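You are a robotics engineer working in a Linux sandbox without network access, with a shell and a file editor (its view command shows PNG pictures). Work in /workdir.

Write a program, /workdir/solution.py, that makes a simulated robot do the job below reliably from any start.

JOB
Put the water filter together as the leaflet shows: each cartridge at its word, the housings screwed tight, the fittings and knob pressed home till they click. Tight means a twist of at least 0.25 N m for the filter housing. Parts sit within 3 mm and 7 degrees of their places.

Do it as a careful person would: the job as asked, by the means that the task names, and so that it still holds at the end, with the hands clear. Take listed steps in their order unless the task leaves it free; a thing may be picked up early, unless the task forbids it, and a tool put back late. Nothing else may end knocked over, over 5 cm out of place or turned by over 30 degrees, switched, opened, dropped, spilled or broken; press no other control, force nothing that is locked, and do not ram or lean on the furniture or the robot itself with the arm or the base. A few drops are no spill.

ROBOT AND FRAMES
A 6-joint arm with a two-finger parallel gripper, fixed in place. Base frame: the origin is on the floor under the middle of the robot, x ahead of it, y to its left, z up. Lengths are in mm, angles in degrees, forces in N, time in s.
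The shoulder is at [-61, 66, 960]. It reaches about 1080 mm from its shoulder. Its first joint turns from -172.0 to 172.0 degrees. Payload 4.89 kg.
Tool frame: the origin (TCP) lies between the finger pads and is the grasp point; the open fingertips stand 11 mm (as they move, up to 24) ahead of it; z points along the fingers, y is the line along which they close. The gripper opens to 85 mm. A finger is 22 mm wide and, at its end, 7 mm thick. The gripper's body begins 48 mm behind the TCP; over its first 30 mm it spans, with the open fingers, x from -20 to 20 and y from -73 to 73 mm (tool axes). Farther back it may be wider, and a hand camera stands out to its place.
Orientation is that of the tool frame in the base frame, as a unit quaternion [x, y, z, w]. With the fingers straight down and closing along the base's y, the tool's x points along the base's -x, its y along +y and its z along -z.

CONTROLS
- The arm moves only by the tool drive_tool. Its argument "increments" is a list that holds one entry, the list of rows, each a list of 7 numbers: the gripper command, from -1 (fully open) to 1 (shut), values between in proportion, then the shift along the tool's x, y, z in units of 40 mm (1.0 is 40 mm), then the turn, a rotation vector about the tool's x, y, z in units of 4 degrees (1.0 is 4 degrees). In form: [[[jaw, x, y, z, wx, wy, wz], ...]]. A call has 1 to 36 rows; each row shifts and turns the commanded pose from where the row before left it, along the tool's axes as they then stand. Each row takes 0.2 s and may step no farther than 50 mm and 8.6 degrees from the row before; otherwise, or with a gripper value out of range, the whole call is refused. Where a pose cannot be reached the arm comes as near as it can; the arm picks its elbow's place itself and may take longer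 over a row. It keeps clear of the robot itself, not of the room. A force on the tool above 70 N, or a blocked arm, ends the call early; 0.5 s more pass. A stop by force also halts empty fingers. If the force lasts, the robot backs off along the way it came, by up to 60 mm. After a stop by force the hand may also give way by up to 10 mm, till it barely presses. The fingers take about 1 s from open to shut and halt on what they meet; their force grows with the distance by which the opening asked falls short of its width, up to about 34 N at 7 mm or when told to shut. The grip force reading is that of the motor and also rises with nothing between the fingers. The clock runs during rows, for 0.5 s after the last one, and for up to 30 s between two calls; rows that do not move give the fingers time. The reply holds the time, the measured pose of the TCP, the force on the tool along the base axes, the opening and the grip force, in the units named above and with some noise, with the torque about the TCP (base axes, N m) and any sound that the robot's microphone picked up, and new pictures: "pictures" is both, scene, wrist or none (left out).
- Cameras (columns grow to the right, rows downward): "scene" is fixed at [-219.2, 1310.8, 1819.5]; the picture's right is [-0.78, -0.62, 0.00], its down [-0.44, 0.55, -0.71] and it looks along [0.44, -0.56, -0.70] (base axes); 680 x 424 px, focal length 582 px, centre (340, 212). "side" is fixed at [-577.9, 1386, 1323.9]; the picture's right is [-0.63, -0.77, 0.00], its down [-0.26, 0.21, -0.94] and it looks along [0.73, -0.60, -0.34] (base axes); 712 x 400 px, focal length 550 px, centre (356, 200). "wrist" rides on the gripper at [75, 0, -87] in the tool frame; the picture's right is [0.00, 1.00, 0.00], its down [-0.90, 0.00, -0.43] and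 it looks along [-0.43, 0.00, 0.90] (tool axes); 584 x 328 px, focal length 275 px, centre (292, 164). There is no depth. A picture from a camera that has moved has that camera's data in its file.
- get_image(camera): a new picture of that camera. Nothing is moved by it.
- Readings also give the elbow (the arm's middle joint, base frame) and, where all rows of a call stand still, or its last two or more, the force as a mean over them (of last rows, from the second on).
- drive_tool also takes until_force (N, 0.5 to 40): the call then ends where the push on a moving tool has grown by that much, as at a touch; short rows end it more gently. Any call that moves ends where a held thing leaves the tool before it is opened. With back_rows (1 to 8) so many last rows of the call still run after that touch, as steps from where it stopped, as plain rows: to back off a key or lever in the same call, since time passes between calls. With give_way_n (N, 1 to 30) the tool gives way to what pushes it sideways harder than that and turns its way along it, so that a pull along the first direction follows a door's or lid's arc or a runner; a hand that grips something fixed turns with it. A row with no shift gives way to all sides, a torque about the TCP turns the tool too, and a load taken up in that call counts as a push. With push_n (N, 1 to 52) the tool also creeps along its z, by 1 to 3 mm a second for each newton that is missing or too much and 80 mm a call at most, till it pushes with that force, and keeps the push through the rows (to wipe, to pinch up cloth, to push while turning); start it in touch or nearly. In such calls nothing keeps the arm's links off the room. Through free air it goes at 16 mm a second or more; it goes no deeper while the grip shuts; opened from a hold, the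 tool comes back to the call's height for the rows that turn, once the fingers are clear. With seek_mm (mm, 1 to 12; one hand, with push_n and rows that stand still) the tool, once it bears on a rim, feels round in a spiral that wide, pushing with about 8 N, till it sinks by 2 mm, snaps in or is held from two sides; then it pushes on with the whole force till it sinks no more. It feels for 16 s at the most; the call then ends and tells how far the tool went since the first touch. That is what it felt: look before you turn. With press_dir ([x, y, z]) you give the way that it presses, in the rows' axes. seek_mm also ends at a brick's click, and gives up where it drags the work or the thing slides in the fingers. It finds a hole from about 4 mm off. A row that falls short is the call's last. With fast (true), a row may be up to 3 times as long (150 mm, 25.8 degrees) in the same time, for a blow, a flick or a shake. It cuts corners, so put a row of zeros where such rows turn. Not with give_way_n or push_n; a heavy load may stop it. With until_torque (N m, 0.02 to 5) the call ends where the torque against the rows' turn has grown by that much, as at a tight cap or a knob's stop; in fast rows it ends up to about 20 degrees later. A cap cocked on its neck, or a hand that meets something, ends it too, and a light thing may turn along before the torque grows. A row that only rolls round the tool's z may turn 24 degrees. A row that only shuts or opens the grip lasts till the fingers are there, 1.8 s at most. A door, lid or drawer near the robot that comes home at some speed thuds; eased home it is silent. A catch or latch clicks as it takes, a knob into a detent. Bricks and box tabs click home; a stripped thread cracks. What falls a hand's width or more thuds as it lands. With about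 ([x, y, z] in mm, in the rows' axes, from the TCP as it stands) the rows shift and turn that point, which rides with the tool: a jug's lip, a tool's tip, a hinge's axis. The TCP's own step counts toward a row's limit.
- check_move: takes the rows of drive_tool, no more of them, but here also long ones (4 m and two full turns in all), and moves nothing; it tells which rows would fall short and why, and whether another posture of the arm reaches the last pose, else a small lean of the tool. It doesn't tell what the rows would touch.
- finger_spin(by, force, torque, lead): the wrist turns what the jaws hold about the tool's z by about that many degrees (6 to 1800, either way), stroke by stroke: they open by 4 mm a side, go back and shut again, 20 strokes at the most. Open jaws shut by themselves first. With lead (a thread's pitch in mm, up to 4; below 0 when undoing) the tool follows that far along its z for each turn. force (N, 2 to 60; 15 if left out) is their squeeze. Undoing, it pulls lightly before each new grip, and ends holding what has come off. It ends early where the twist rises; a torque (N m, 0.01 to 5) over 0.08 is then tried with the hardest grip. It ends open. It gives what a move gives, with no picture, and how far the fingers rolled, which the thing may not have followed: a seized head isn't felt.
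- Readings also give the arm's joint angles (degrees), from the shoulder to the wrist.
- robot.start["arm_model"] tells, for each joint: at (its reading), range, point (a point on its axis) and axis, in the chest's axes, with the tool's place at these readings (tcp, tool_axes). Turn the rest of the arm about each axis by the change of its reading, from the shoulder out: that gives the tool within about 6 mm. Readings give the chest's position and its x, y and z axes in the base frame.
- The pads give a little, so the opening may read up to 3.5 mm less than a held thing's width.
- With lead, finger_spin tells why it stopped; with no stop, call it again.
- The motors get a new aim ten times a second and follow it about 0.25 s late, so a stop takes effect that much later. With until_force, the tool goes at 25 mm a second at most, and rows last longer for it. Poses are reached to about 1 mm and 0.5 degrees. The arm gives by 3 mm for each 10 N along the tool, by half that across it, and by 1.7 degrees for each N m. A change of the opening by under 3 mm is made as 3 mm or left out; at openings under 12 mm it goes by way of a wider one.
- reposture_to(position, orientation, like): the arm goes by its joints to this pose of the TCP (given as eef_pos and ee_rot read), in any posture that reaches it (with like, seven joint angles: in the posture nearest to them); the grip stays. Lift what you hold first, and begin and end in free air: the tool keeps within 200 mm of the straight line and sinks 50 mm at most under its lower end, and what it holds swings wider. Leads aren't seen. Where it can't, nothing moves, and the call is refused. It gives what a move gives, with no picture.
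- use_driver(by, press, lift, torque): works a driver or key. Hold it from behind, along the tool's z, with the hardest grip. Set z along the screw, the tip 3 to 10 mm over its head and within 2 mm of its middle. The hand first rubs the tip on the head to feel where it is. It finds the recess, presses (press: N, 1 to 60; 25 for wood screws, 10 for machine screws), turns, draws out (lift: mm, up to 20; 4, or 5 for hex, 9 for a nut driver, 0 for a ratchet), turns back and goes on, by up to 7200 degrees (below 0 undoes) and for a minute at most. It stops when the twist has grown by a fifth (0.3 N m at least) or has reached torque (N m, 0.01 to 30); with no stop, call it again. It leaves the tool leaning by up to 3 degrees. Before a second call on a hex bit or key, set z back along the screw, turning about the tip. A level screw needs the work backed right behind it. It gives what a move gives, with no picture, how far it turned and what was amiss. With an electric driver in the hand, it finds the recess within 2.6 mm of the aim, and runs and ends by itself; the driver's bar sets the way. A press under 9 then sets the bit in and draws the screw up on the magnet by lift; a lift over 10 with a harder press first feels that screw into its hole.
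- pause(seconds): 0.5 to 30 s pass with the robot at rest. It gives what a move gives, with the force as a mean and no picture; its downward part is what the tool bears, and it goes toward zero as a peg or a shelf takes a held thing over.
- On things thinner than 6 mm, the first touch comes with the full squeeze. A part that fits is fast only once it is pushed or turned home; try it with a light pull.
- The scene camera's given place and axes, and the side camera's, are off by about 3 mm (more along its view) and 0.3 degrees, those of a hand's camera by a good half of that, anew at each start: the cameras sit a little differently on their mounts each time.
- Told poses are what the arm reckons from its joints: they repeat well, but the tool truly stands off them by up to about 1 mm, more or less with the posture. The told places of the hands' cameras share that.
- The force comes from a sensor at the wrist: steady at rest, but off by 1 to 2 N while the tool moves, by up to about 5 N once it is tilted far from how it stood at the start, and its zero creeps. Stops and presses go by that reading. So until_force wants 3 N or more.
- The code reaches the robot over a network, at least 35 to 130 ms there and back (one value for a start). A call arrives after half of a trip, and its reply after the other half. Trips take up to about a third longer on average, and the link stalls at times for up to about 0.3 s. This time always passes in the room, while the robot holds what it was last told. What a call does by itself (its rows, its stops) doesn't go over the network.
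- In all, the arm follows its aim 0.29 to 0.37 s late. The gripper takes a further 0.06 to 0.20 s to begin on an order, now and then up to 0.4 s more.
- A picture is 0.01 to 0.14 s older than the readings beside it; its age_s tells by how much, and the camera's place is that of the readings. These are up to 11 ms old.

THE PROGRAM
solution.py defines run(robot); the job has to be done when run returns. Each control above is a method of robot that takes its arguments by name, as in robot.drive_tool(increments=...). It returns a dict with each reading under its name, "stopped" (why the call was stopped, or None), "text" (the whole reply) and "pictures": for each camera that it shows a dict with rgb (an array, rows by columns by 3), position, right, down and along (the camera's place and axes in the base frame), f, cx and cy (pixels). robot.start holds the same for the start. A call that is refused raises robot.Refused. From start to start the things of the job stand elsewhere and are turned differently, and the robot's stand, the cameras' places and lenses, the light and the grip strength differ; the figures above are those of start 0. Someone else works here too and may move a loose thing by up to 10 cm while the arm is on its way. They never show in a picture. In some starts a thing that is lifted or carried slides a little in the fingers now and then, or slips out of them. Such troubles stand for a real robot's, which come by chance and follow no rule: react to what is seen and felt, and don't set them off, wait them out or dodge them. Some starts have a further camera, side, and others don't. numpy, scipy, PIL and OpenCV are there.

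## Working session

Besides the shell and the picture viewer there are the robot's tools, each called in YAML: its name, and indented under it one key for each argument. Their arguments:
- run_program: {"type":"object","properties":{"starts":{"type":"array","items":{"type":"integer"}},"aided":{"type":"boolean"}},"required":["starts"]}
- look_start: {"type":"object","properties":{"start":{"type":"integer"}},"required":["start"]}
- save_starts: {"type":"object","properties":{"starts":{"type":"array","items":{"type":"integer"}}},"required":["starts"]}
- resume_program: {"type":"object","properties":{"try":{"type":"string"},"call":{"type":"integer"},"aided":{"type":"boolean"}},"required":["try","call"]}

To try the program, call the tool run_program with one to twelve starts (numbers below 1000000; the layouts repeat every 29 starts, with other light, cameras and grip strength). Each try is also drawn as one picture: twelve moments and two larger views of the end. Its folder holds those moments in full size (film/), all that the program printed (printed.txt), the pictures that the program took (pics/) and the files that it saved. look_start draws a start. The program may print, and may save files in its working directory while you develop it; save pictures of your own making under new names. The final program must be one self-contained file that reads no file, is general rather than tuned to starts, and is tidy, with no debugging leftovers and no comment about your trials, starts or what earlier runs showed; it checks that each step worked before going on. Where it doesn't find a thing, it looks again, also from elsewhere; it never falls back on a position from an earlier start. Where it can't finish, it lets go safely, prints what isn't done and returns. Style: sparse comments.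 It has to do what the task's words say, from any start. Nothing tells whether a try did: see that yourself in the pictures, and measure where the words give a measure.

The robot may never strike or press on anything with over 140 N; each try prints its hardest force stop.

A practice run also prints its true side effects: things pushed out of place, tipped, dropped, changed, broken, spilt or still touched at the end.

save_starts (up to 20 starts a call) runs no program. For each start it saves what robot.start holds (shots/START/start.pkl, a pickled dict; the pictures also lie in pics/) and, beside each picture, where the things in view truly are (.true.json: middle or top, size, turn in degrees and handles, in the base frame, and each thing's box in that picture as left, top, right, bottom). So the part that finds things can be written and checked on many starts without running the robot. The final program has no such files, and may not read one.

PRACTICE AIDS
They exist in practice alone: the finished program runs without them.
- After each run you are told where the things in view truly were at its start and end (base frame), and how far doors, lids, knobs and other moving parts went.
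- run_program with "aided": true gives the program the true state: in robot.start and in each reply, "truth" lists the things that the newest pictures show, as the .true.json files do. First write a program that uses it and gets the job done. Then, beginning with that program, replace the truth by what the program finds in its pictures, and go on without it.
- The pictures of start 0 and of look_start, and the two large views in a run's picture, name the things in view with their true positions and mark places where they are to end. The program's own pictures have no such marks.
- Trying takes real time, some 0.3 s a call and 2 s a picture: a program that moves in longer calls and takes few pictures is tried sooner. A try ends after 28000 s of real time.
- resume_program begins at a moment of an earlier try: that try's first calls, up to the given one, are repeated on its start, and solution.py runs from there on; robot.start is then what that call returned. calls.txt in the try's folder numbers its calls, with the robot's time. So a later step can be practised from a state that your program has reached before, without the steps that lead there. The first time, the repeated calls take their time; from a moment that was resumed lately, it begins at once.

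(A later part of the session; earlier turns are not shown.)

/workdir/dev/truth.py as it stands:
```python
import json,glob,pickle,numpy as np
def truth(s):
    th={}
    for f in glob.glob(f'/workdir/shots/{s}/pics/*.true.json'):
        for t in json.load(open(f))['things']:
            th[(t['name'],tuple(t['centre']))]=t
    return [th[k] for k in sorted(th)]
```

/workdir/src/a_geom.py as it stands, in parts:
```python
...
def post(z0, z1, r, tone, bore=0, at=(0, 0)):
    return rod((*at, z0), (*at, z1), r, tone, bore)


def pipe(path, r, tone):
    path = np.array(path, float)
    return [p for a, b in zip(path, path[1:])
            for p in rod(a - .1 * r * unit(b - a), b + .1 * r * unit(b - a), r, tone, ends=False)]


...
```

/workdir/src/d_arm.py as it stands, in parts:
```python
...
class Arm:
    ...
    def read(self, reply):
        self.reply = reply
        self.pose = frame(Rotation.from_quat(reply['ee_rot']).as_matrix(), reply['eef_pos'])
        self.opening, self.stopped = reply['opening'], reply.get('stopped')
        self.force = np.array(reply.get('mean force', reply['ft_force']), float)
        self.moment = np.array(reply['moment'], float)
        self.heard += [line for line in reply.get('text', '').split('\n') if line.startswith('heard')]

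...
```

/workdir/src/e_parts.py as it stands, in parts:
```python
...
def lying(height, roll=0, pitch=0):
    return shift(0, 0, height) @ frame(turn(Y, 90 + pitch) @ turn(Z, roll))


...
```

```bash
cd /workdir && cat src/e_parts.py src/f_find.py
```

```text
# ---------------------------------------------------------------- the kit
# The base's frame has its origin on the bench, x from IN to OUT and y from the ports to the necks.
# A part's frame has its origin at the end that goes in, and lines up with the base's when it is home.

TABLE, DECK, BLOCK_TOP, RACK_TOP = 740, 28, 20, 12
NECKS, NECK_Y, PORT_Y = (-86, 0, 86), 32, -42
PORTS = {-130: 'blue', -100: 'red', -68: 'green', -40: 'green', 0: 'black', 40: 'green', 68: 'green', 130: 'metal'}
UPRIGHT = np.eye(4)
NEEDLE = 225


class Kind:
    """A sort of thing. repeat: the turn about z after which it looks the same (0: any)."""

    def __init__(self, name, pieces, rests, repeat=0, pitch=2.5, grips=None):
        self.name, self.solid, self.rests, self.repeat = name, Solid(pieces, pitch), rests, repeat
        self.points = self.solid.skin(4 if grips else 20)
        self.middle = (self.points.min(0) + self.points.max(0)) / 2
        self.radius = np.linalg.norm(self.points - self.middle, axis=1).max()
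        self.make_grips = grips


def lying(height, roll=0, pitch=0):
    return shift(0, 0, height) @ frame(turn(Y, 90 + pitch) @ turn(Z, roll))


def base_pieces():
    pieces = box((-145.8, -68.5, 0), (145.8, 68.5, 27.7), 'white') + post(27.7, 40.6, 3.9, 'grey', at=(98, PORT_Y))
    for x in NECKS:
        at = (x, NECK_Y)
        pieces += post(27.7, 44.3, 23.6, 'grey', at=at) + post(44.3, 44.35, 20.1, 'hole', at=at)
        pieces += post(44.3, 51.5, 6.7, 'grey', at=at)
    for x, tone in PORTS.items():
        pieces += post(27.7, 39.4, 7.8 if tone == 'green' else 8.8, tone, at=(x, PORT_Y))
    return pieces


def cartridge(name, tone):
    pieces = post(0, 6, 18.8, 'grey') + post(6, 50.3, 18.3, tone) + post(50.3, 64.9, 18.4, 'white')
    pieces += post(64.9, 77, 18.3, tone) + post(77, 85.5, 18.8, 'grey')
    pieces += post(85.5, 85.55, 16.9, tone, bore=10) + post(85.5, 85.55, 6.8, 'hole')
    return Kind(name, pieces, [UPRIGHT, lying(18.8)], grips=1)


def link_pieces():
    pieces = pipe([(-14, 0, 18.4)] + bend(-5.1, 28.2, 8.9, 180, 90) + bend(5.1, 28.2, 8.9, 90, 0) + [(14, 0, 18.4)],
                  5.7, 'green')
    for x in (-14, 14):
        pieces += post(0, 11.5, 4.15, 'white', at=(x, 0)) + post(11.5, 20.4, 6.66, 'green', at=(x, 0))
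    return pieces


def spout_pieces():
    path = [(0, 0, 33)] + bend(18, 104, 18, 180, 90) + bend(27, 104, 18, 90, 0) + [(45, 0, 93)]
    return (post(0, 12, 5, 'white') + post(12, 15, 11.8, 'metal') + post(15, 33, 8, 'metal')
            + pipe(apply(spin(-90), path), 4.5, 'metal'))


BASE = Kind('base', base_pieces(), [UPRIGHT], 360)
BLOCK = Kind('block', box((-65, -98, 0), (65, 98, BLOCK_TOP), 'wood'), [UPRIGHT], 180)
RACK = Kind('rack', box((-125, -20.5, 0), (125, -13.5, 11.8), 'wood') + box((-125, 13.5, 0), (125, 20.5, 11.8), 'wood')
            + box((-125, -13.5, 0), (-108, 13.5, 4), 'wood') + box((108, -13.5, 0), (125, 13.5, 4), 'wood'),
            [UPRIGHT], 180)
LEAFLET = Kind('leaflet', box((-210, 0, -1), (210, 297, 0), 'paper', shift(0, 0, 1) @ frame(turn(X, 62)))
               + box((-190, 18, 0), (190, 140, 30), 'paper', edges=False), [UPRIGHT], 360)
SEAL = Kind('seal', post(0, 5, 28.46, 'red', bore=24.2), [UPRIGHT], grips=1)
CARTRIDGES = [cartridge('silt cartridge', 'white'), cartridge('carbon cartridge', 'black'),
              cartridge('mineral cartridge', 'orange')]
HOUSING = Kind('housing', post(0, 17.4, 27.8, 'blue', bore=23) + post(17.4, 81.6, 27, 'glass')
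               + post(81.6, 97.5, 27.8, 'blue'), [UPRIGHT, lying(27.8)], grips=1)
LINK = Kind('link', link_pieces(), [UPRIGHT, lying(6.9, 90, 1.5)], 180, 1.8, grips=1)
ELBOW = Kind('elbow', post(0, 11.5, 5.1, 'white') + post(11.5, 36.2, 8, 'blue')
             + rod((0, 0, 28.2), (-22.2, 0, 28.2), 6.7, 'blue') + rod((-22.2, 0, 28.2), (-25, 0, 28.2), 5.5, 'white'),
             [lying(8, 90), lying(8, -90)], 360, 1.8, grips=1)
STOPPER = Kind('stopper', post(0, 11.5, 5, 'white') + post(11.5, 26.5, 7.6, 'red'), [lying(7.8)], 0, 1.5, grips=1)
GAUGE = Kind('gauge', post(0, 12, 5, 'white') + post(12, 21.2, 7, 'metal') + post(21.2, 34.55, 16.74, 'black')
             + post(34.55, 34.65, 14.9, 'white'), [UPRIGHT, lying(16.7)], grips=1)
KNOB = Kind('knob', post(0, 17, 12.95, 'black'), [UPRIGHT, lying(13)], pitch=2, grips=1)
SPOUT = Kind('spout', spout_pieces(), [lying(12.7, 1.8, 4.2), lying(12.7, 178.2, 4.2)], 360, grips=1)


def fit(solid, T, views, spans, others=(), prior=None, camera=False):
    """Draw the outline onto the pictures' edges. spans: how far to search (px) in each round.

    prior: a pose, a pivot and a 6 x 6 weight that hold the fit to it. With camera, the hand
    camera's mounting error is fitted too and the views are corrected for it.
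    """
    for span in spans:
        pivot = T[:3, 3] if prior is None else apply(T @ inv(prior[0]), prior[1])
        A, b = np.diag([1e-2] * 3 + [3.] * 3 + [.05] * 3 + [1e4] * 3), np.zeros(12)
        for view in views:
            edges = Outline(view, solid, T, others)
            if len(edges) < 3:
                continue
            miss, weight = edges.search(span)
            rate = edges.rates()
            J = np.hstack([rate, np.cross(edges.points - pivot, rate),
                           -rate @ view.R, -np.cross(edges.points - view.eye, rate) @ view.R])
            weight = weight / (1 + (3 * miss / span) ** 2)
            A += J.T @ (J * weight[:, None])
            b += J.T @ (weight * miss)
        if prior is not None:
            A[:6, :6] += prior[2]
            b[:6] += prior[2] @ np.r_[prior[1] - pivot, Rotation.from_matrix(prior[0][:3, :3] @ T[:3, :3].T).as_rotvec()]
        n = 12 if camera else 6
        step = np.linalg.solve(A[:n, :n], b[:n])
        T = nudge(T, step[:6], pivot)
        for view in views if camera else ():
            view.correct(view.error @ nudge(np.eye(4), step[6:], np.zeros(3)))
    return T


def scan(solid, T, views, moves, others=()):
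    """The pose, of T after each of some small moves, whose outline the views show best."""
    score = np.zeros(len(moves))
    for view in views:
        edges = Outline(view, solid, T, others)
        if len(edges):
            score += edges.evidence(view.project(apply(moves, edges.points)).swapaxes(0, 1))[0].sum(0)
    return moves[score.argmax()] @ T


def slides(T, xs, ys=(0,), turns=(0,)):
    """Moves along the x and y axes of T, with turns about its z axis."""
    x, y, degrees = (a.ravel() for a in np.meshgrid(xs, ys, turns))
    return T @ frame(turn(Z, degrees), np.column_stack([x, y, 0 * x])) @ inv(T)


def level(T, pivot=None, slack=0.01):
    """A prior that lets a pose slide and turn on its support, and leave it by about slack (mm)."""
    firm = 1 / slack ** 2
    return T, T[:3, 3] if pivot is None else pivot, np.diag([0, 0, firm, 400 * firm, 400 * firm, 0])


def match(solid, T, view, others=(), span=1.2):
    """The share of the expected outline that the view shows, and how long that outline is."""
    edges = Outline(view, solid, T, others)
    if len(edges) < 3:
        return 0, 0
    miss, weight = edges.search(span)
    return float(np.mean(weight * (np.abs(miss) < span))), len(edges)


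def base_guesses(view):
    """Poses of the base at which the row of coloured ports fits a view, the best first."""
    count, _, stats, middles = cv2.connectedComponentsWithStats((view.tones[TONE['green']] > .4).astype(np.uint8))
    spots = view.ground(middles[1:][stats[1:, cv2.CC_STAT_AREA] < 900], TABLE + 35)
    spots = spots[np.linalg.norm(spots - HUB, axis=1) < 1100]
    if not len(spots):
        return []
    R = turn(Z, np.arange(0, 360, 1.5))
    T = np.concatenate([frame(R, spots[:, None] - R @ (x, PORT_Y, 35)).reshape(-1, 4, 4) for x in (-40, 40)])
    score = 0
    for x, tone in PORTS.items():
        if tone != 'metal':
            blurred = cv2.dilate(view.tones[TONE[tone]], np.ones((3, 3)))
            score = score + sample(blurred, view.project(apply(T, (x, PORT_Y, 35)))) / 7
    slab = [(x, y, DECK) for x in (-135, -43, 43, 135) for y in (-15, 20, 55)]
    score = score * sample(view.tones[TONE['white']], view.project(apply(T, slab))).mean(1)
    return [T[i] for i in np.argsort(-score)[:2] if score[i] > .35]


def find_base(views):
    best, found = .6, None
    for view in views:
        for T in base_guesses(view):
            T = fit(BASE.solid, T, [view], (5, 4, 3, 2), prior=level(T))
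            share, length = match(BASE.solid, T, view, span=2)
            if share > best and length > 150:
                best, found = share, T
    return found


# ---------------------------------------------------------------- finding things

class Thing:
    def __init__(self, kind, T):
        self.kind, self.T = kind, T

    @property
    def place(self):
        return apply(self.T, self.kind.middle)

    def meets(self, other, depth=3):
        if np.linalg.norm(self.place - other.place) > self.kind.radius + other.kind.radius:
            return False
        small, large = sorted((self, other), key=lambda thing: thing.kind.radius)
        points = small.kind.points
        if small.T[2, 2] > .9:
            points = points[points[:, 2] > min(13, points[:, 2].max() - 1)]
        inside = large.kind.solid.distance(apply(inv(large.T) @ small.T, points))
        return np.mean(inside < -depth) > .04 or small.kind is large.kind and np.mean(inside < 1) > .4


def screens(things, near, view=None):
    """Those of the things that may hide a part of near."""
    def close(thing):
        gap = thing.place - near.place
        return thing is not near and np.linalg.norm(gap[:2]) < thing.kind.radius + near.kind.radius + 70
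    return [(thing.kind.solid, thing.T) for thing in things if close(thing)]


def support(thing, views, others=(), span=1.3):
    """The share of a thing's outline that the views show."""
    shares = np.array([match(thing.kind.solid, thing.T, view, others, span) for view in views]).reshape(-1, 2)
    return shares[:, 0] @ shares[:, 1] / (shares[:, 1].sum() + 8)


def best_views(views, thing, count):
    seen = [view for view in views if view.shows(thing.place, margin=12)[0]]
    return sorted(seen, key=lambda view: np.linalg.norm((view.eye - thing.place) * [1.3, 1.3, 1]))[:count]


def settle(thing, views, others=(), slack=.01, reach=4):
    """The thing with its pose fitted to views in which it may be off by about reach (mm)."""
    solid, T = thing.kind.solid, thing.T
    steps = np.linspace(-reach, reach, 2 * int(reach / 1.3) + 1)
    T = scan(solid, T, views, slides(np.eye(4), steps, steps), others)
    return Thing(thing.kind, fit(solid, T, views, (3.5, 3, 2.5, 2, 1.5, 1.5), others, level(T, apply(T, thing.kind.middle), slack)))


def find_leaflet(views, bench):
    T = bench @ shift(0, 220, 0)
    for moves in ((0,), np.arange(-75, 110, 1.5), np.arange(-7, 7, .5)), (np.arange(-150, 150, 1.5),):
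        T = scan(LEAFLET.solid, T, views, slides(T, *moves))
    leaflet = settle(Thing(LEAFLET, T), views)
    return [leaflet] if support(leaflet, views) > .15 else []


def odd_rests(kind):
    """Poses in which a thing may lie on or lean against others."""
    rests = []
    for rest, (pitch, height) in itertools.product(kind.rests, ((-22, 0), (22, 0), (0, BLOCK_TOP + 4), (0, 42))):
        T = frame(turn(Y, pitch)) @ rest
        if rest[2, 2] < .9 or not pitch or kind is SEAL:
            rests.append(moved(T, (height - apply(T, kind.points)[:, 2].min()) * Z))
    return rests


def pattern(kind, rest):
    """How a thing at rest looks from above: points, their tones, and weights for and against."""
    points = apply(rest, kind.points)
    cell = np.clip(kind.radius / 30, 1.2, 4)
    low, high = points.min(0) - 12, points.max(0) + 12
    x, y = np.meshgrid(np.arange(low[0], high[0], cell), np.arange(low[1], high[1], cell))
    eye = 1e5 * Z
    rays = unit(np.column_stack([x.ravel(), y.ravel(), 0 * x.ravel()]) - eye)
    depth, piece = (a.reshape(x.shape) for a in kind.solid.cast(apply(inv(rest), eye), rays @ rest[:3, :3]))
    tone, z = kind.solid.tone[piece], eye[2] + depth * rays[:, 2].reshape(x.shape)
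    telling = (piece >= 0) & (tone != TONE['grey'])
    nearest = tuple(ndimage.distance_transform_edt(~telling, return_distances=False, return_indices=True))
    tone = np.where(telling, tone, np.bincount(tone[telling]).argmax())
    z, gap = z[nearest], cell * ndimage.distance_transform_edt(piece < 0)
    picks = [np.flatnonzero(mask) for mask in (telling, (gap > 3.5) & (gap < 8.5) | (piece >= 0) & ~telling)]
    picks = [np.random.default_rng(0).permutation(pick)[:int(40 + kind.radius * 1.2)] for pick in picks]
    weight = np.r_[np.full(len(picks[0]), 1 / len(picks[0])), np.full(len(picks[1]), -.8 / len(picks[1]))]
    pick = np.concatenate(picks)
    return np.column_stack([x.flat[pick], y.flat[pick], z.flat[pick]]), tone.flat[pick], weight


class Chart:
    """Views laid over one another on level planes above a part of the bench."""

    def __init__(self, views, bench, low, high, cell=2.5):
        self.views, self.bench, self.low, self.cell = views, bench, np.array(low, float), cell
        self.size = tuple(((np.array(high) - self.low) / cell).astype(int))
        self.layers, self.weights = {}, {}

    def warp(self, view, image, z):
        origin = apply(self.bench, (*self.low, z)) - view.eye
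        lens = np.array([[view.f, 0, view.middle[0]], [0, view.f, view.middle[1]], [0, 0, 1]])
        H = lens @ view.R.T @ np.column_stack([self.bench[:3, :2] * self.cell, origin])
        return cv2.warpPerspective(image, H, self.size, flags=cv2.INTER_LINEAR | cv2.WARP_INVERSE_MAP)

    def layer(self, tone, z):
        if z not in self.weights:
            x, y = np.meshgrid(*(self.low[i] + self.cell * np.arange(self.size[i], dtype=np.float32) for i in (0, 1)))
            eyes = [apply(inv(self.bench), view.eye) for view in self.views]
            weights = [self.warp(view, view.clear, z) / (1 + ((x - e[0]) ** 2 + (y - e[1]) ** 2) / (e[2] - z) ** 2) ** 3
                       * (e[2] > z + 40) for view, e in zip(self.views, eyes)]
            self.weights[z] = (np.array(weights) / (sum(weights) + .01)).astype(np.float32)
        if (tone, z) not in self.layers:
            self.layers[tone, z] = sum(weight * self.warp(view, view.cues[TONES[tone]], z)
                                       for view, weight in zip(self.views, self.weights[z]))
        return self.layers[tone, z]

    def guesses(self, kind, rest, count):
        """The poses, all turns of rest, at which the chart looks most like the kind."""
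        points, tones, weights = pattern(kind, rest)
        centre = apply(rest, kind.middle) * [1, 1, 0]
        repeat = kind.repeat if rest[2, 2] > .99 else 360
        turns = np.arange(0, repeat or 1, np.clip(330 / kind.radius, 3, 15))
        pad = int(np.linalg.norm((points - centre)[:, :2], axis=1).max() / self.cell) + 2
        keys = [(tone, 4 * round(z / 4)) for tone, z in zip(tones, points[:, 2])]
        padded = {key: np.pad(self.layer(*key), pad, 'edge') for key in set(keys)}
        w, h = self.size
        best, best_turn = np.full((h, w), -1, np.float32), np.zeros((h, w))
        for degrees in turns:
            score = np.zeros((h, w), np.float32)
            cells = np.rint(apply(spin(degrees), points - centre)[:, :2] / self.cell).astype(int) + pad
            for key, (i, j), weight in zip(keys, cells, weights):
                score = cv2.scaleAdd(padded[key][j:j + h, i:i + w], weight, score)
            best_turn[score > best] = degrees
            best = np.maximum(best, score)
        peaks = np.argwhere((best == cv2.dilate(best, disc(7 / self.cell))) & (best > .08))
        peaks = peaks[np.argsort(-best[tuple(peaks.T)])[:count]]
        return [(best[j, i], self.bench @ shift(*(self.low + self.cell * np.array([i, j])), 0)
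                 @ spin(best_turn[j, i]) @ shift(-centre) @ rest) for j, i in peaks]

    def find(self, kind, rests, known, count=1, tries=6, enough=.3, slack=.01):
        """Up to count things of a kind that lie clear of the known ones, the surest first."""
        guesses = sorted((guess for rest in rests for guess in self.guesses(kind, rest, 40)),
                         key=lambda guess: -guess[0])
        tried = []
        for score, T in guesses:
            if sum(share > .55 for share, _, _ in tried) >= count and score < .8 * min(t[1] for t in tried if t[0] > .55):
                break
            thing = Thing(kind, T)
            views = best_views(self.views, thing, 4)
            if len(tried) >= tries + 2 * count - 2 or not views:
                continue
            if any(thing.meets(other, 6) for other in known):
                continue
            others = screens(known, thing)
            starts = [T]
            if T[2, 2] < .5 and kind.repeat == 0:
                starts.append(nudge(T, np.r_[0, 0, 0, np.pi * Z], thing.place))
            fits = [settle(Thing(kind, S), views, others, slack, max(4, kind.radius / 12)) for S in starts]
            tried.append(max(((support(thing, views, others), score, thing) for thing in fits), key=lambda t: t[0]))
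        found = []
        Chart.log = [(round(a, 2), round(float(b), 2), apply(inv(self.bench), c.place).round()) for a, b, c in tried]
        for share, score, thing in sorted(tried, key=lambda t: -t[0] - .5 * t[1]):
            if share > enough and len(found) < count and not any(thing.meets(other) for other in known + found):
                found.append(thing)
                thing.share, thing.score = share, score
        return found

    def filled(self, z):
        """Where no view looks through the level z onto the bare bench."""
        return np.max([self.warp(view, view.bare, z) for view in self.views], 0) < .7
```

```bash
cd /workdir && cat src/g_space.py dev/sv.py dev/lib.py dev/v3.py dev/t2.py
```

```text
# ---------------------------------------------------------------- free space

CELL, CORNER, CELLS = 1.25, np.array([-660., -460]), (880, 1280)


def cell_places(coarse=1):
    rows, columns = np.mgrid[:CELLS[0]:coarse, :CELLS[1]:coarse] + (coarse - 1) / 2
    return CORNER[0] + CELL * columns, CORNER[1] + CELL * rows


def stamp(heights, solid, T):
    """Raise a map of heights over the bench by a solid whose pose T is given in the bench's frame."""
    corners = (apply(T, solid.skin(40))[:, :2] - CORNER) / CELL
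    (x0, y0), (x1, y1) = np.clip([corners.min(0) - 8, corners.max(0) + 9], 0, CELLS[::-1]).astype(int)
    rows, columns = np.mgrid[y0:y1, x0:x1].reshape(2, -1)
    if len(rows):
        eye = T[:3, 3] + 1e5 * Z
        rays = unit(np.column_stack([CORNER[0] + CELL * columns, CORNER[1] + CELL * rows, 0 * rows]) - eye)
        depth = solid.cast(apply(inv(T), eye), rays @ T[:3, :3])[0]
        heights[rows, columns] = np.maximum(heights[rows, columns], eye[2] + depth * rays[:, 2])


class Space:
    """What stands on the bench, as a map of heights, and which poses and paths keep clear of it."""

    def __init__(self, bench, heights):
        self.bench, self.to_bench, self.heights = bench, inv(bench), heights
        self.grown = {}
        coarse = cv2.dilate(heights, np.ones((9, 9), np.uint8))[4::8, 4::8]
        reach = np.hypot(*np.mgrid[-8:9, -8:9]) * 8 * CELL
        self.for_links = ndimage.grey_dilation(coarse, footprint=reach < 78,
                                               structure=np.sqrt(np.maximum(78 ** 2 - reach ** 2, 0)))

    def headroom(self, T, points, margin):
        """How high the lowest of the points, carried to poses T, is over what lies within margin of it."""
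        if margin not in self.grown:
            self.grown[margin] = cv2.dilate(self.heights, disc(margin / CELL))
        return self.over(self.grown[margin], CELL, apply(self.to_bench @ T, points))

    @staticmethod
    def over(heights, cell, points):
        column = np.clip((points[..., 0] - CORNER[0]) / cell + .5, 0, heights.shape[1] - 1).astype(int)
        row = np.clip((points[..., 1] - CORNER[1]) / cell + .5, 0, heights.shape[0] - 1).astype(int)
        return (points[..., 2] - heights[row, column]).min(-1)

    def free(self, T, width, margins, floor=None, load=None):
        """Which tool poses the arm can take with pads, knuckles and body that far from everything.

        floor: how near the pads may come to what is under them. load: points of a held thing.
        """
        T = T.reshape(-1, 4, 4)
        posture = Posture(T)
        ok = posture.possible() & (self.over(self.for_links, 8 * CELL, apply(self.to_bench, posture.links())) > 0)
        tests = list(zip(hand_points(round(width)), margins, (margins[0] if floor is None else floor, *margins[1:])))
        if load is not None:
            tests.append((load, margins[0], margins[0]))
        for points, margin, height in tests:
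            if ok.any():
                ok[ok] = self.headroom(T[ok], points, margin) > height
        return ok

    def route(self, A, B, width, load=None):
        """Poses that lead from A to B, or None."""
        def passable(P, Q, margins, back=0):
            poses = between(P, Q, 14, 4, back)
            near_ends = np.minimum(*(np.linalg.norm(poses[:, :3, 3] - E[:3, 3], axis=1) + 3 * apart(poses, E)
                                     for E in (A, B)))
            tight, loose = poses[(near_ends > 8) & (near_ends < 45)], poses[near_ends >= 45]
            return (self.free(loose, width, margins, load=load).all()
                    and self.free(tight, width, TIGHT, load=load).all())

        def inward(T):
            return unit(unit((HUB - T[:3, 3]) * [1, 1, 0]) - self.bench[:3, 1])

        low = min(A[2, 3], B[2, 3])
        for height, pull in sorted(itertools.product((0, 35, 70, 110, 150, 200, 260), (0, 50, 130)),
                                   key=lambda option: option[0] + 1.5 * option[1]):
            P, Q = (moved(T, max(0, low + height - T[2, 3]) * Z + pull * inward(T)) for T in (A, B))
            for back in (0, HAND) if angle(A[:3, 2], B[:3, 2]) > 20 else (0,):
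                if passable(P, Q, WIDE, back) and passable(A, P, TIGHT) and passable(Q, B, TIGHT):
                    rise = [] if np.allclose(A, P) else list(between(A, P))
                    sink = [] if np.allclose(B, Q) else [Q] + list(between(Q, B))
                    return rise + list(between(P, Q, back=back)) + sink
        return None


TIGHT, SNUG, WIDE = (1, 2.5, 5), (2.5, 5, 10), (15, 15, 15)


def first_heights(bench):
    """What is taken to be in the way before the bench has been seen: the robot's stand alone."""
    x, y = cell_places()
    hub = apply(inv(bench), HUB)
    return np.where(np.hypot(x - hub[0], y - hub[1]) < 110, 330, 0).astype(np.float32)


def lookouts(mount, target, distance, tilts=(0, 15, 30, 45)):
    """Tool poses from which the hand camera has target in the clear part of its picture."""
    ways = np.array([turn(Z, a) @ turn(Y, t) @ -Z for t in tilts for a in range(0, 360, 30 if t else 360)])
    level_ways = turn(Z, np.arange(0, 360, 15)) @ X
    along, right = (x.reshape(-1, 3) for x in np.broadcast_arrays(ways[:, None], level_ways))
    down = unit(np.cross(along, right))
    R = np.stack([np.cross(down, along), down, along], -1) @ turn(X, -7)
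    return frame(R, target - distance * along) @ inv(mount), angle(along, -Z)


def effort(A, B):
    """About how many rows it takes from pose A to poses B."""
    turned = np.linalg.norm((Posture(B).angles - Posture(A).angles) @ [[1, 0, 0], [0, 1, 0], [0, 0, 1], [1, 0, 0]], axis=-1)
    return np.maximum(np.linalg.norm(B[..., :3, 3] - A[..., :3, 3], axis=-1) / ROW_SHIFT, turned / ROW_TURN)


def strange_heights(views, bench, known):
    """Heights that surely cover whatever stands about besides the known things."""
    coarse = 4
    x, y = cell_places(coarse)
    chart = Chart(views, bench, (x[0, 0], y[0, 0]), (x[0, -1] + 1.5 * coarse * CELL, y[-1, 0] + 1.5 * coarse * CELL),
                  coarse * CELL)
    heights = np.zeros(CELLS, np.float32)
    for thing in known:
        stamp(heights, thing.kind.solid, inv(bench) @ thing.T)
    taken = cv2.dilate(heights, disc(22 / CELL))[2::coarse, 2::coarse] > 0
    filled = chart.filled(0)
    front = ndimage.minimum_filter1d(np.where(filled, 0, y).min(0), 41)
    strange = cv2.morphologyEx((filled & ~taken & (y > front + 10)).astype(np.uint8), cv2.MORPH_OPEN, disc(2)) > 0
    strange = filled & (cv2.dilate(strange.astype(np.uint8), disc(1)) > 0)
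    heights = np.zeros(x.shape, np.float32)
    for z in range(10, 180, 10):
        heights[strange] = z
        strange &= chart.filled(z)
    heights[strange] = np.maximum(175, 2 * (y[strange] - 160))
    heights = np.maximum(heights, 2 * (y - 380))
    return np.maximum(first_heights(bench), np.kron(heights, np.ones((coarse, coarse)))).astype(np.float32)
import pickle,time
def keep(arm,log,tag):
    r=arm.reply;log.append(dict(tag=tag,pic=r['pictures']['wrist'],opening=r['opening'],t=r['t'],pose=arm.pose,j=r['joint angles']))
def run(robot):
    arm=Arm(robot);log=[];t0=time.time()
    views=[View(p,arm.mount if k=='wrist' else None) for k,p in robot.start['pictures'].items()]
    B=find_base(views[:1])
    H=first_heights(B);x,y=cell_places()
    H=np.maximum(H,np.clip((y-110)*2.5,175,420)).astype(np.float32)
    space=Space(B,H)
    stops=[(420,150),(420,-70),(240,-80),(240,170),(60,170),(60,-80),(-110,-70),(-110,150),(-290,130),(-290,-60)]
    H0=Space(B,np.maximum(first_heights(B),175).astype(np.float32))
    for sx,sy in stops:
        P,tilt=lookouts(arm.mount,apply(B,(sx,sy,0)),370)
        cost=effort(arm.aim,P)+tilt*.35+angle(P[:,:3,0]*[1,1,0],-B[:3,1])*.1
        order=np.argsort(cost)[:200];order=order[space.free(P[order],85,WIDE)]
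        for i in order[:4]:
            path=space.route(arm.aim,P[i],85)
            if path is None and not log:
                path=list(between(arm.aim,moved(arm.aim,(TABLE+340-arm.aim[2,3])*Z)));path+=list(between(path[-1],P[i]));print('first')
            if path is not None: break
        else: print('none',sx,sy);continue
        ok=arm.follow(path,look=True);keep(arm,log,(sx,sy))
        pass
    things={t['name']+str(t['centre']):t for t in robot.start.get('truth',[])}
    H=np.maximum(first_heights(B),np.where(x>380,175,np.where(x<-10,102,60)))
    H=np.maximum(H,np.clip((y-135)*2.5,0,420)).astype(np.float32)
    space=Space(B,H)
    todo=[(np.array(t['centre']),t['name'],None) for t in things.values() if any(k in t['name'] for k in ('link','elbow','stopper','gauge','spout','filter housing'))]
    todo+=[(apply(B,(0,0,30)),'base',a) for a in (-1,1)]
    while todo:
        k=int(np.argmin([np.linalg.norm(c-arm.aim[:3,3]) for c,_,_ in todo]));c,name,a=todo.pop(k)
        for dist in ((240,280) if a or 'housing' in name else (200,240,280)):
            P,tilt=lookouts(arm.mount,c,dist)
            cost=effort(arm.aim,P)+np.abs(tilt-20)*.25+(angle(P[:,:3,0]*[1,1,0],a*B[:3,0])*.3 if a else 0)
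            order=np.argsort(cost)[:300];order=order[space.free(P[order],85,WIDE)];path=None
            for i in order[:2]:
                path=space.route(arm.aim,P[i],85)
                if path is not None: break
            if path is not None: break
        else: print('none',name);continue
        ok=arm.follow(path,look=True);keep(arm,log,name);log[-1]['truth']=arm.reply.get('truth')
        pass
    pickle.dump(dict(start={k:v for k,v in robot.start.items()},B=B,log=log),open('survey.pkl','wb'))
import glob,pickle,sys,time
sys.path.insert(0,'/workdir/dev')
for f in sorted(glob.glob('/workdir/src/*.py')): exec(compile(open(f).read(),f,'exec'))
from truth import truth
from ortho import sheet
np.set_printoptions(suppress=True,precision=2,linewidth=160)
def start(s): return pickle.load(open(f'/workdir/shots/{s}/start.pkl','rb'))
_st=start(0)
MOUNT=inv(frame(Rotation.from_quat(_st['ee_rot']).as_matrix(),_st['eef_pos']))@camera_pose(_st['pictures']['wrist'])
from lib import *
import re
SURV={int(re.search(r'start(\d+)',p).group(1)):p for p in sorted(glob.glob('/workdir/runs/01[5-9]_start*/survey.pkl'))}
def survey(n):
    d=pickle.load(open(SURV[n],'rb'))
    return d,[View(l['pic'],MOUNT,l['opening']) for l in d['log']]
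def cal(n):
    import os
    d,V=survey(n);f=f'/tmp/cal{n}.pkl'
    if not os.path.exists(f):
        B=fit(BASE.solid,d['B'],V[:10],(10,10,8,6,4),prior=level(d['B']))
        B=fit(BASE.solid,B,V,(8,8,6,6,5,4,4,3,3,2,2,1.5,1.5),prior=level(d['B']),camera=True)
        pickle.dump((B,V[0].error),open(f,'wb'))
    B,E=pickle.load(open(f,'rb'))
    for v in V: v.correct(E)
    return d,V,B,E
def mosaic(views,B,z=0,xr=(-420,620),yr=(-260,360),s=1.):
    x,y=np.meshgrid(np.arange(*xr,1/s),np.arange(yr[1],yr[0],-1/s))
    P=apply(B,np.stack([x,y,0*x+z],-1).reshape(-1,3)).reshape(x.shape+(3,))
    best=np.full(x.shape,-1.);im=np.zeros(x.shape+(3,),np.uint8)
    for v in views:
        uv=v.project(P);mask=finger_mask(v)
        q=unit(v.eye-P)[...,2]*v.inside(uv)*(sample(mask,uv)<.01)
        c=sample(v.rgb,uv);m=(q>best)&(q>0);im[m]=c[m][:,::-1];best[m]=q[m]
    return im
def finger_mask(v):
    u=np.stack(np.meshgrid(np.arange(0,v.size[0],4)+1.5,np.arange(0,v.size[1],4)+1.5),-1)
    m=np.isfinite(v.screened(v.rays(u.reshape(-1,2)))).reshape(u.shape[:2]).astype('f')
    return cv2.resize(cv2.dilate(m,np.ones((3,3))),tuple(v.size))
if __name__=='__main__':
    ims=[]
    for n in eval(sys.argv[1]):
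        d,V=survey(n);B=fit(BASE.solid,d['B'],V,(8,6,4,3,2,2,1.5,1.5),prior=level(d['B']),camera=True)
        print(n,B[:3,3],heading(B[:3,0]).round(2),V[0].error[:3,3],Rotation.from_matrix(V[0].error[:3,:3]).as_rotvec(degrees=True),V[0].f)
        im=mosaic(V[:10],B,s=.85);cv2.putText(im,str(n%29),(5,25),0,.9,(0,255,255),2);ims.append(im)
    sheet('dev/m1.png',[ims[i:i+2] for i in range(0,len(ims),2)])
from v3 import *
def overlay(im,B,things,xr=(-420,620),yr=(-260,360),s=1.):
    for t in things:
        p=apply(inv(B)@t.T,t.kind.solid.outline(apply(inv(t.T),t.place+1e4*Z)))
        for q in p: cv2.circle(im,(int((q[0]-xr[0])*s),int((yr[1]-q[1])*s)),0,(0,255,255),-1)
ims=[]
for n in eval(sys.argv[1]):
    d,V,B,E=cal(n);t0=time.time();print('start',n)
    ch=Chart(V[:10],B,(-420,-270),(480,360));known=[Thing(BASE,B)]+find_leaflet(V[:10],B);print('  leaflet',round(support(known[-1],V[:10]),2),(inv(B)@known[-1].T)[:2,3].round(),heading(known[-1].T[:3,0]).round(1),round(time.time()-t0,1))
    tr=d['start']['truth']
    for kind,rests,count,turns in [(BLOCK,None,1,None),(RACK,None,1,None),(HOUSING,None,3,None)]+[(k,[UPRIGHT],1,None) for k in CARTRIDGES[::-1]]+[(SEAL,[shift(0,0,12)],3,None),(LINK,None,2,None),(ELBOW,None,1,None),(STOPPER,None,1,None),(GAUGE,[UPRIGHT,shift(0,0,8)],1,None),(KNOB,[UPRIGHT],1,None),(SPOUT,None,1,None)]:
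        t1=time.time()
        f=(Chart(V[:10],B,(-420,130),(480,480),5) if kind is LEAFLET else ch).find(kind,rests or kind.rests,known,count,enough=.1 if kind is LEAFLET else .25);known+=f
        c=np.array([t['centre'] for t in tr if kind.name in t['name'] and ('seal' in t['name'])==(kind is SEAL)]).reshape(-1,3)
        err=[round(float(np.linalg.norm(c-t.place,axis=1).min()),1) if len(c) else None for t in f]
        bad=len(f)<count or any(e and e>4 for e in err)
        if bad or kind is LEAFLET or min(t.share for t in f)<.45:print('  ',kind.name,[(round(float(t.share),2),round(float(t.score),2)) for t in f],err,'other',sorted([round(float(a),2) for a,b,_ in ch.log])[::-1][len(f):][:2],round(time.time()-t1,1),'BAD' if bad else '')
    H=strange_heights(V[:10],B,known)
    print('time',time.time()-t0)
    im=mosaic(V[:10],B,s=.85);overlay(im,B,known,s=.85);cv2.putText(im,str(n),(5,25),0,.9,(0,255,255),2);h=cv2.resize(H[::-1][224:720,192:1024],im.shape[1::-1]);im=(im*(1-.6*(h>0)[...,None])+.6*(h>0)[...,None]*cv2.applyColorMap(np.clip(h*1.3,0,255).astype(np.uint8),cv2.COLORMAP_JET)).astype(np.uint8);ims.append(im)
sheet('dev/m1.png',[ims[i:i+2] for i in range(0,len(ims),2)])
```

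View /workdir/start0/pics/000_scene.png

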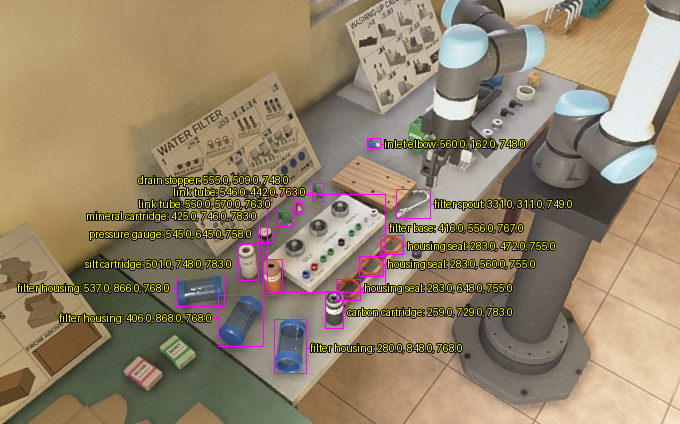

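View /workdir/dev/m1.png

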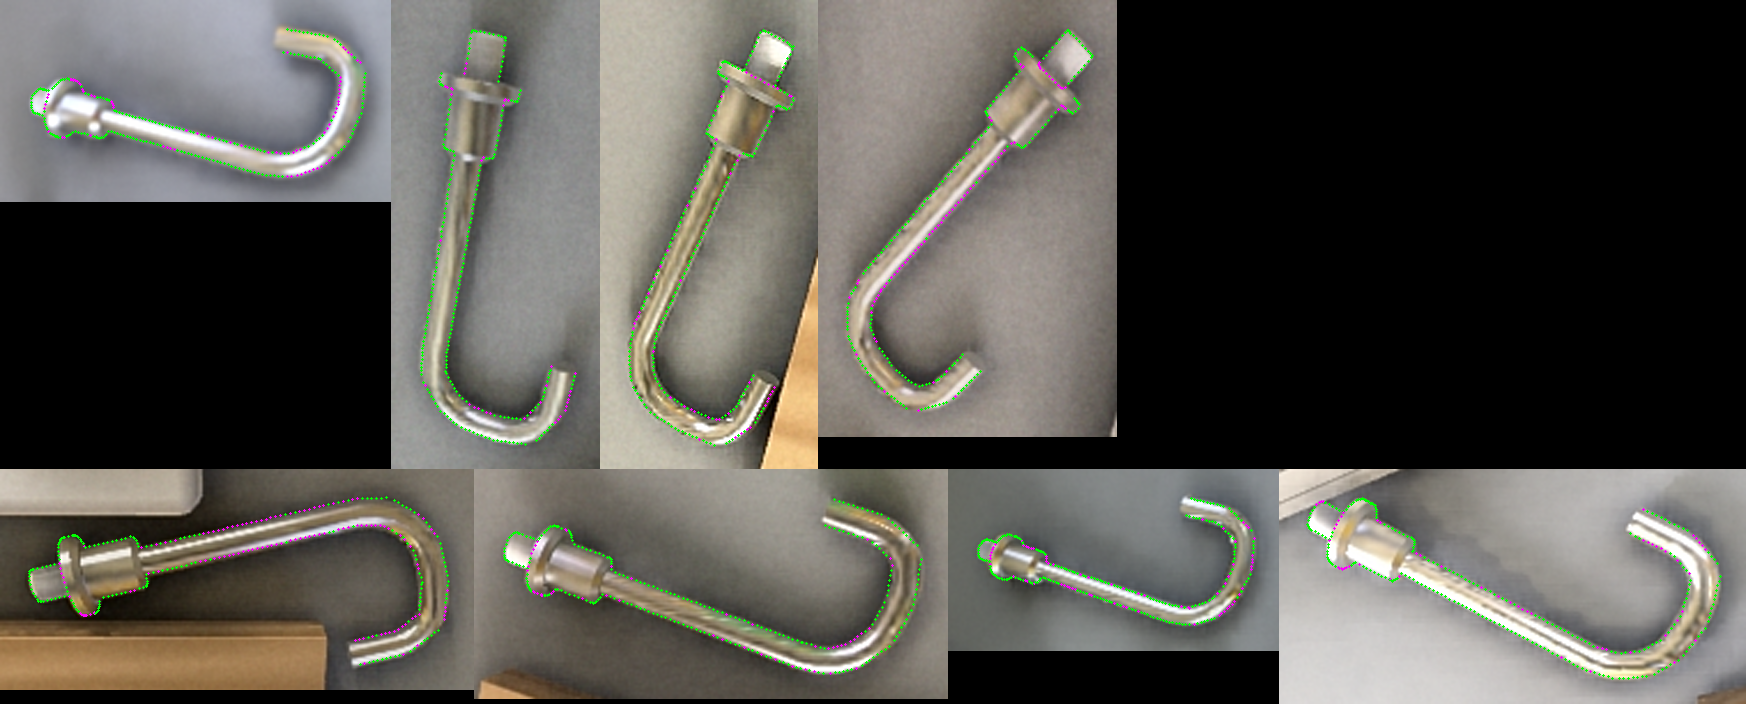

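```bash
cd /workdir && cat dev/truth.py dev/mock0.py dev/t4.py dev/s6.py; python -c "
import sys;sys.path.insert(0,'dev')
from truth import truth
for t in truth(0): print(t)
"
```

```text
import json,glob,pickle,numpy as np
def truth(s):
    th={}
    for f in glob.glob(f'/workdir/shots/{s}/pics/*.true.json'):
        for t in json.load(open(f))['things']:
            th[(t['name'],tuple(t['centre']))]=t
    return [th[k] for k in sorted(th)]
from lib import *
class Mock:
    def __init__(s,n):
        s.start=start(n);s.start['truth']=truth(n);s.T=frame(Rotation.from_quat(s.start['ee_rot']).as_matrix(),s.start['eef_pos']);s.t=0
    def drive_tool(s,increments,**k):
        for r in increments[0]:
            r=np.array(r);assert np.linalg.norm(r[1:4])*40<=50 and np.linalg.norm(r[4:])*4<=8.6
            s.T=s.T@frame(Rotation.from_rotvec(r[4:]*4,degrees=True).as_matrix(),r[1:4]*40);s.t+=.2
            assert Posture(s.T).possible()
        s.t+=.6
        return {**s.start,'t':round(s.t,1),'eef_pos':s.T[:3,3],'ee_rot':Rotation.from_matrix(s.T[:3,:3]).as_quat()}
exec(open('/workdir/dev/sv.py').read())
import os;os.chdir('/tmp')
for n in map(int,sys.argv[1:]): print('start',n);run(Mock(n))
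from v3 import *
d,V,B,E=cal(33)
print([(j['range'],j['at']) for j in d['start']['arm_model']['joints']] if 'joints' in d['start']['arm_model'] else d['start']['arm_model'])
for l,v in zip(d['log'],V):
    h=[t['centre'] for t in (l.get('truth') or []) if t['name']=='filter housing' and t['tilt']==0]
    print(l['tag'],l['t'],l['pose'][:3,3].round(),h,[round(match(HOUSING.solid,frame(pos=(*c,740)),v,span=2)[0],2) for c in ((410,723),(439,658))],np.round(l['j']),Posture(l['pose']).angles.round())
from v3 import *
from shape import draw,shapefit
def spout(sr,sl,fr,fl,cr,cl,r,z0,y1,z1,y2,z2,y3,z3,y4,z4,y5,z5,y6,z6,y7,z7):
    return Solid(post(0,sl,sr,'white')+post(sl,fl,fr,'metal')+post(fl,cl,cr,'metal')+pipe([(0,0,cl),(0,0,z0),(0,-y1,z1),(0,-y2,z2),(0,-y3,z3),(0,-y4,z4),(0,-y5,z5),(0,-y6,z6),(0,-y7,z7)],r,'metal'),1.5)
P0=dict(sr=5,sl=12,fr=11.8,fl=15,cr=8,cl=33,r=4.5,z0=100,y1=2,z1=109,y2=7,z2=117,y3=15,z3=121.5,y4=26,z4=122,y5=37,z5=118,y6=44,z6=108,y7=45,z7=93)
free='sr fr fl cr cl r y1 z2 y2 z3 z4 y5 z5 y6 y7 z7'.split()
Ps=[];ims=[]
for n in (30,33,35,36,41,45,49,54):
    d,V,B,E=cal(n);c=apply(inv(B),[t for t in d['start']['truth'] if 'spout' in t['name']][0]['centre'])
    b=Chart(V[:10],B,c[:2]-60,c[:2]+60).find(SPOUT,SPOUT.rests,[],tries=1)[0]
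    vs=best_views(V,b,5)
    P,T,_=shapefit(spout,P0,free,b.T,vs,E=E,spans=(3,3,2,2,2,1.5,1.5,1.5),sig=(5,5,.5,.02,.02,1));Ps.append(list(P.values()))
    print('   rest',T[2,:3],T[2,3]-740)
    ims.append(draw(vs[0],spout(**P),T,2.3))
print(dict(zip(P0,np.median(Ps,0).round(1).tolist())));print(np.std(Ps,0).round(1))
sheet('dev/m1.png',[ims[:4],ims[4:]])
{'name': 'carbon cartridge', 'centre': [259.0, 729.0, 783.0], 'size': [38.0, 38.0, 86.0], 'yaw': 12.0, 'tilt': 0, 'foot_top_z': [740.0, 826.0], 'box': [325, 291, 343, 328]}
{'name': 'drain stopper', 'centre': [555.0, 509.0, 748.0], 'size': [16.0, 16.0, 28.0], 'yaw': 143.0, 'tilt': 90, 'foot_top_z': [740.0, 756.0], 'box': [295, 202, 302, 212]}
{'name': 'filter base', 'centre': [416.0, 556.0, 767.0], 'size': [296.0, 140.0, 54.0], 'yaw': -91.0, 'tilt': 0, 'foot_top_z': [740.0, 794.0], 'box': [267, 194, 385, 292]}
{'name': 'filter housing', 'centre': [280.0, 848.0, 768.0], 'size': [57.0, 57.0, 98.0], 'yaw': 126.0, 'tilt': 90, 'foot_top_z': [740.0, 797.0], 'box': [274, 319, 306, 373]}
{'name': 'filter housing', 'centre': [406.0, 868.0, 768.0], 'size': [57.0, 57.0, 98.0], 'yaw': -74.0, 'tilt': 90, 'foot_top_z': [740.0, 797.0], 'box': [218, 295, 263, 346]}
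{'name': 'filter housing', 'centre': [537.0, 866.0, 768.0], 'size': [57.0, 57.0, 98.0], 'yaw': 50.0, 'tilt': 90, 'foot_top_z': [740.0, 797.0], 'box': [176, 275, 224, 306]}
{'name': 'filter spout', 'centre': [331.0, 311.0, 749.0], 'size': [24.0, 62.0, 128.0], 'yaw': -128.0, 'tilt': 94, 'foot_top_z': [731.0, 767.0], 'box': [396, 189, 430, 218]}
{'name': 'housing seal', 'centre': [283.0, 472.0, 755.0], 'size': [57.0, 57.0, 6.0], 'yaw': -90.0, 'tilt': 0, 'foot_top_z': [752.0, 758.0], 'box': [380, 235, 403, 254]}
{'name': 'housing seal', 'centre': [283.0, 560.0, 755.0], 'size': [57.0, 57.0, 6.0], 'yaw': -90.0, 'tilt': 0, 'foot_top_z': [752.0, 758.0], 'box': [359, 256, 383, 276]}
{'name': 'housing seal', 'centre': [283.0, 648.0, 755.0], 'size': [57.0, 57.0, 6.0], 'yaw': -90.0, 'tilt': 0, 'foot_top_z': [752.0, 758.0], 'box': [336, 279, 360, 300]}
{'name': 'inlet elbow', 'centre': [560.0, 162.0, 748.0], 'size': [33.0, 16.0, 38.0], 'yaw': 125.0, 'tilt': 90, 'foot_top_z': [739.0, 756.0], 'box': [367, 138, 380, 148]}
{'name': 'link tube', 'centre': [546.0, 442.0, 763.0], 'size': [43.0, 14.0, 46.0], 'yaw': -20.0, 'tilt': 0, 'foot_top_z': [740.0, 786.0], 'box': [312, 183, 323, 201]}
{'name': 'link tube', 'centre': [550.0, 570.0, 763.0], 'size': [43.0, 14.0, 46.0], 'yaw': 7.0, 'tilt': 0, 'foot_top_z': [740.0, 786.0], 'box': [277, 209, 292, 226]}
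{'name': 'mineral cartridge', 'centre': [425.0, 746.0, 783.0], 'size': [38.0, 38.0, 86.0], 'yaw': -101.0, 'tilt': 0, 'foot_top_z': [740.0, 826.0], 'box': [263, 259, 282, 295]}
{'name': 'pressure gauge', 'centre': [545.0, 645.0, 758.0], 'size': [34.0, 34.0, 35.0], 'yaw': 11.0, 'tilt': 0, 'foot_top_z': [740.0, 775.0], 'box': [258, 227, 272, 242]}
{'name': 'silt cartridge', 'centre': [501.0, 748.0, 783.0], 'size': [38.0, 38.0, 86.0], 'yaw': -12.0, 'tilt': 0, 'foot_top_z': [740.0, 826.0], 'box': [238, 244, 258, 280]}
```

```bash
cd /workdir && python - <<'E'
import re
s=open('src/e_parts.py').read()
old=s[s.index('def spout_pieces'):s.index("BASE = Kind")]
new='''SPOUT_PATH = np.array([(0, -y, z) for y, z in ((0, 32), (0, 100), (1.8, 109), (7.3, 116.7), (15, 121.1), (26, 122.2),
                                               (38.9, 119), (44.4, 108), (44.1, 93))])


def spout_pieces():
    return (post(0, 12, 5, 'white') + post(12, 15.5, 11.7, 'metal') + post(15.5, 32.1, 7.7, 'metal')
            + pipe(SPOUT_PATH, 4.2, 'metal'))


'''
s=s.replace(old,new).replace("[lying(12.7, 1.8, 4.2), lying(12.7, 178.2, 4.2)]","[lying(12.3, -1.2, 4.1), lying(12.3, 181.2, 4.1)]")
open('src/e_parts.py','w').write(s)
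E
rm -f dev/m1.png; python dev/t2.py "[29,41,43,50]"
```

```text
start 29
  leaflet 0.47 [  1. 195.] -88.2 1.9
time 19.02445936203003
start 41
  leaflet 0.39 [  1. 202.] -180.0 1.7
time 17.293289184570312
start 43
  leaflet 0.53 [-43. 220.] 178.4 1.2
   knob [(0.43, 0.58)] [None] other [0.34, 0.31] 0.6 
   spout [(0.45, 0.5)] [1.2] other [0.43, 0.32] 3.3 
time 20.408756017684937
start 50
  leaflet 0.51 [  0. 202.] 180.0 1.6
   housing [(0.62, 0.75), (0.61, 0.61), (0.37, 0.75)] [1.5, 1.3, 1.4] other [0.09, 0.08] 4.6 
   spout [(0.53, 0.44)] [4.5] other [0.31, 0.24] 4.0 BAD
time 21.895341396331787
```

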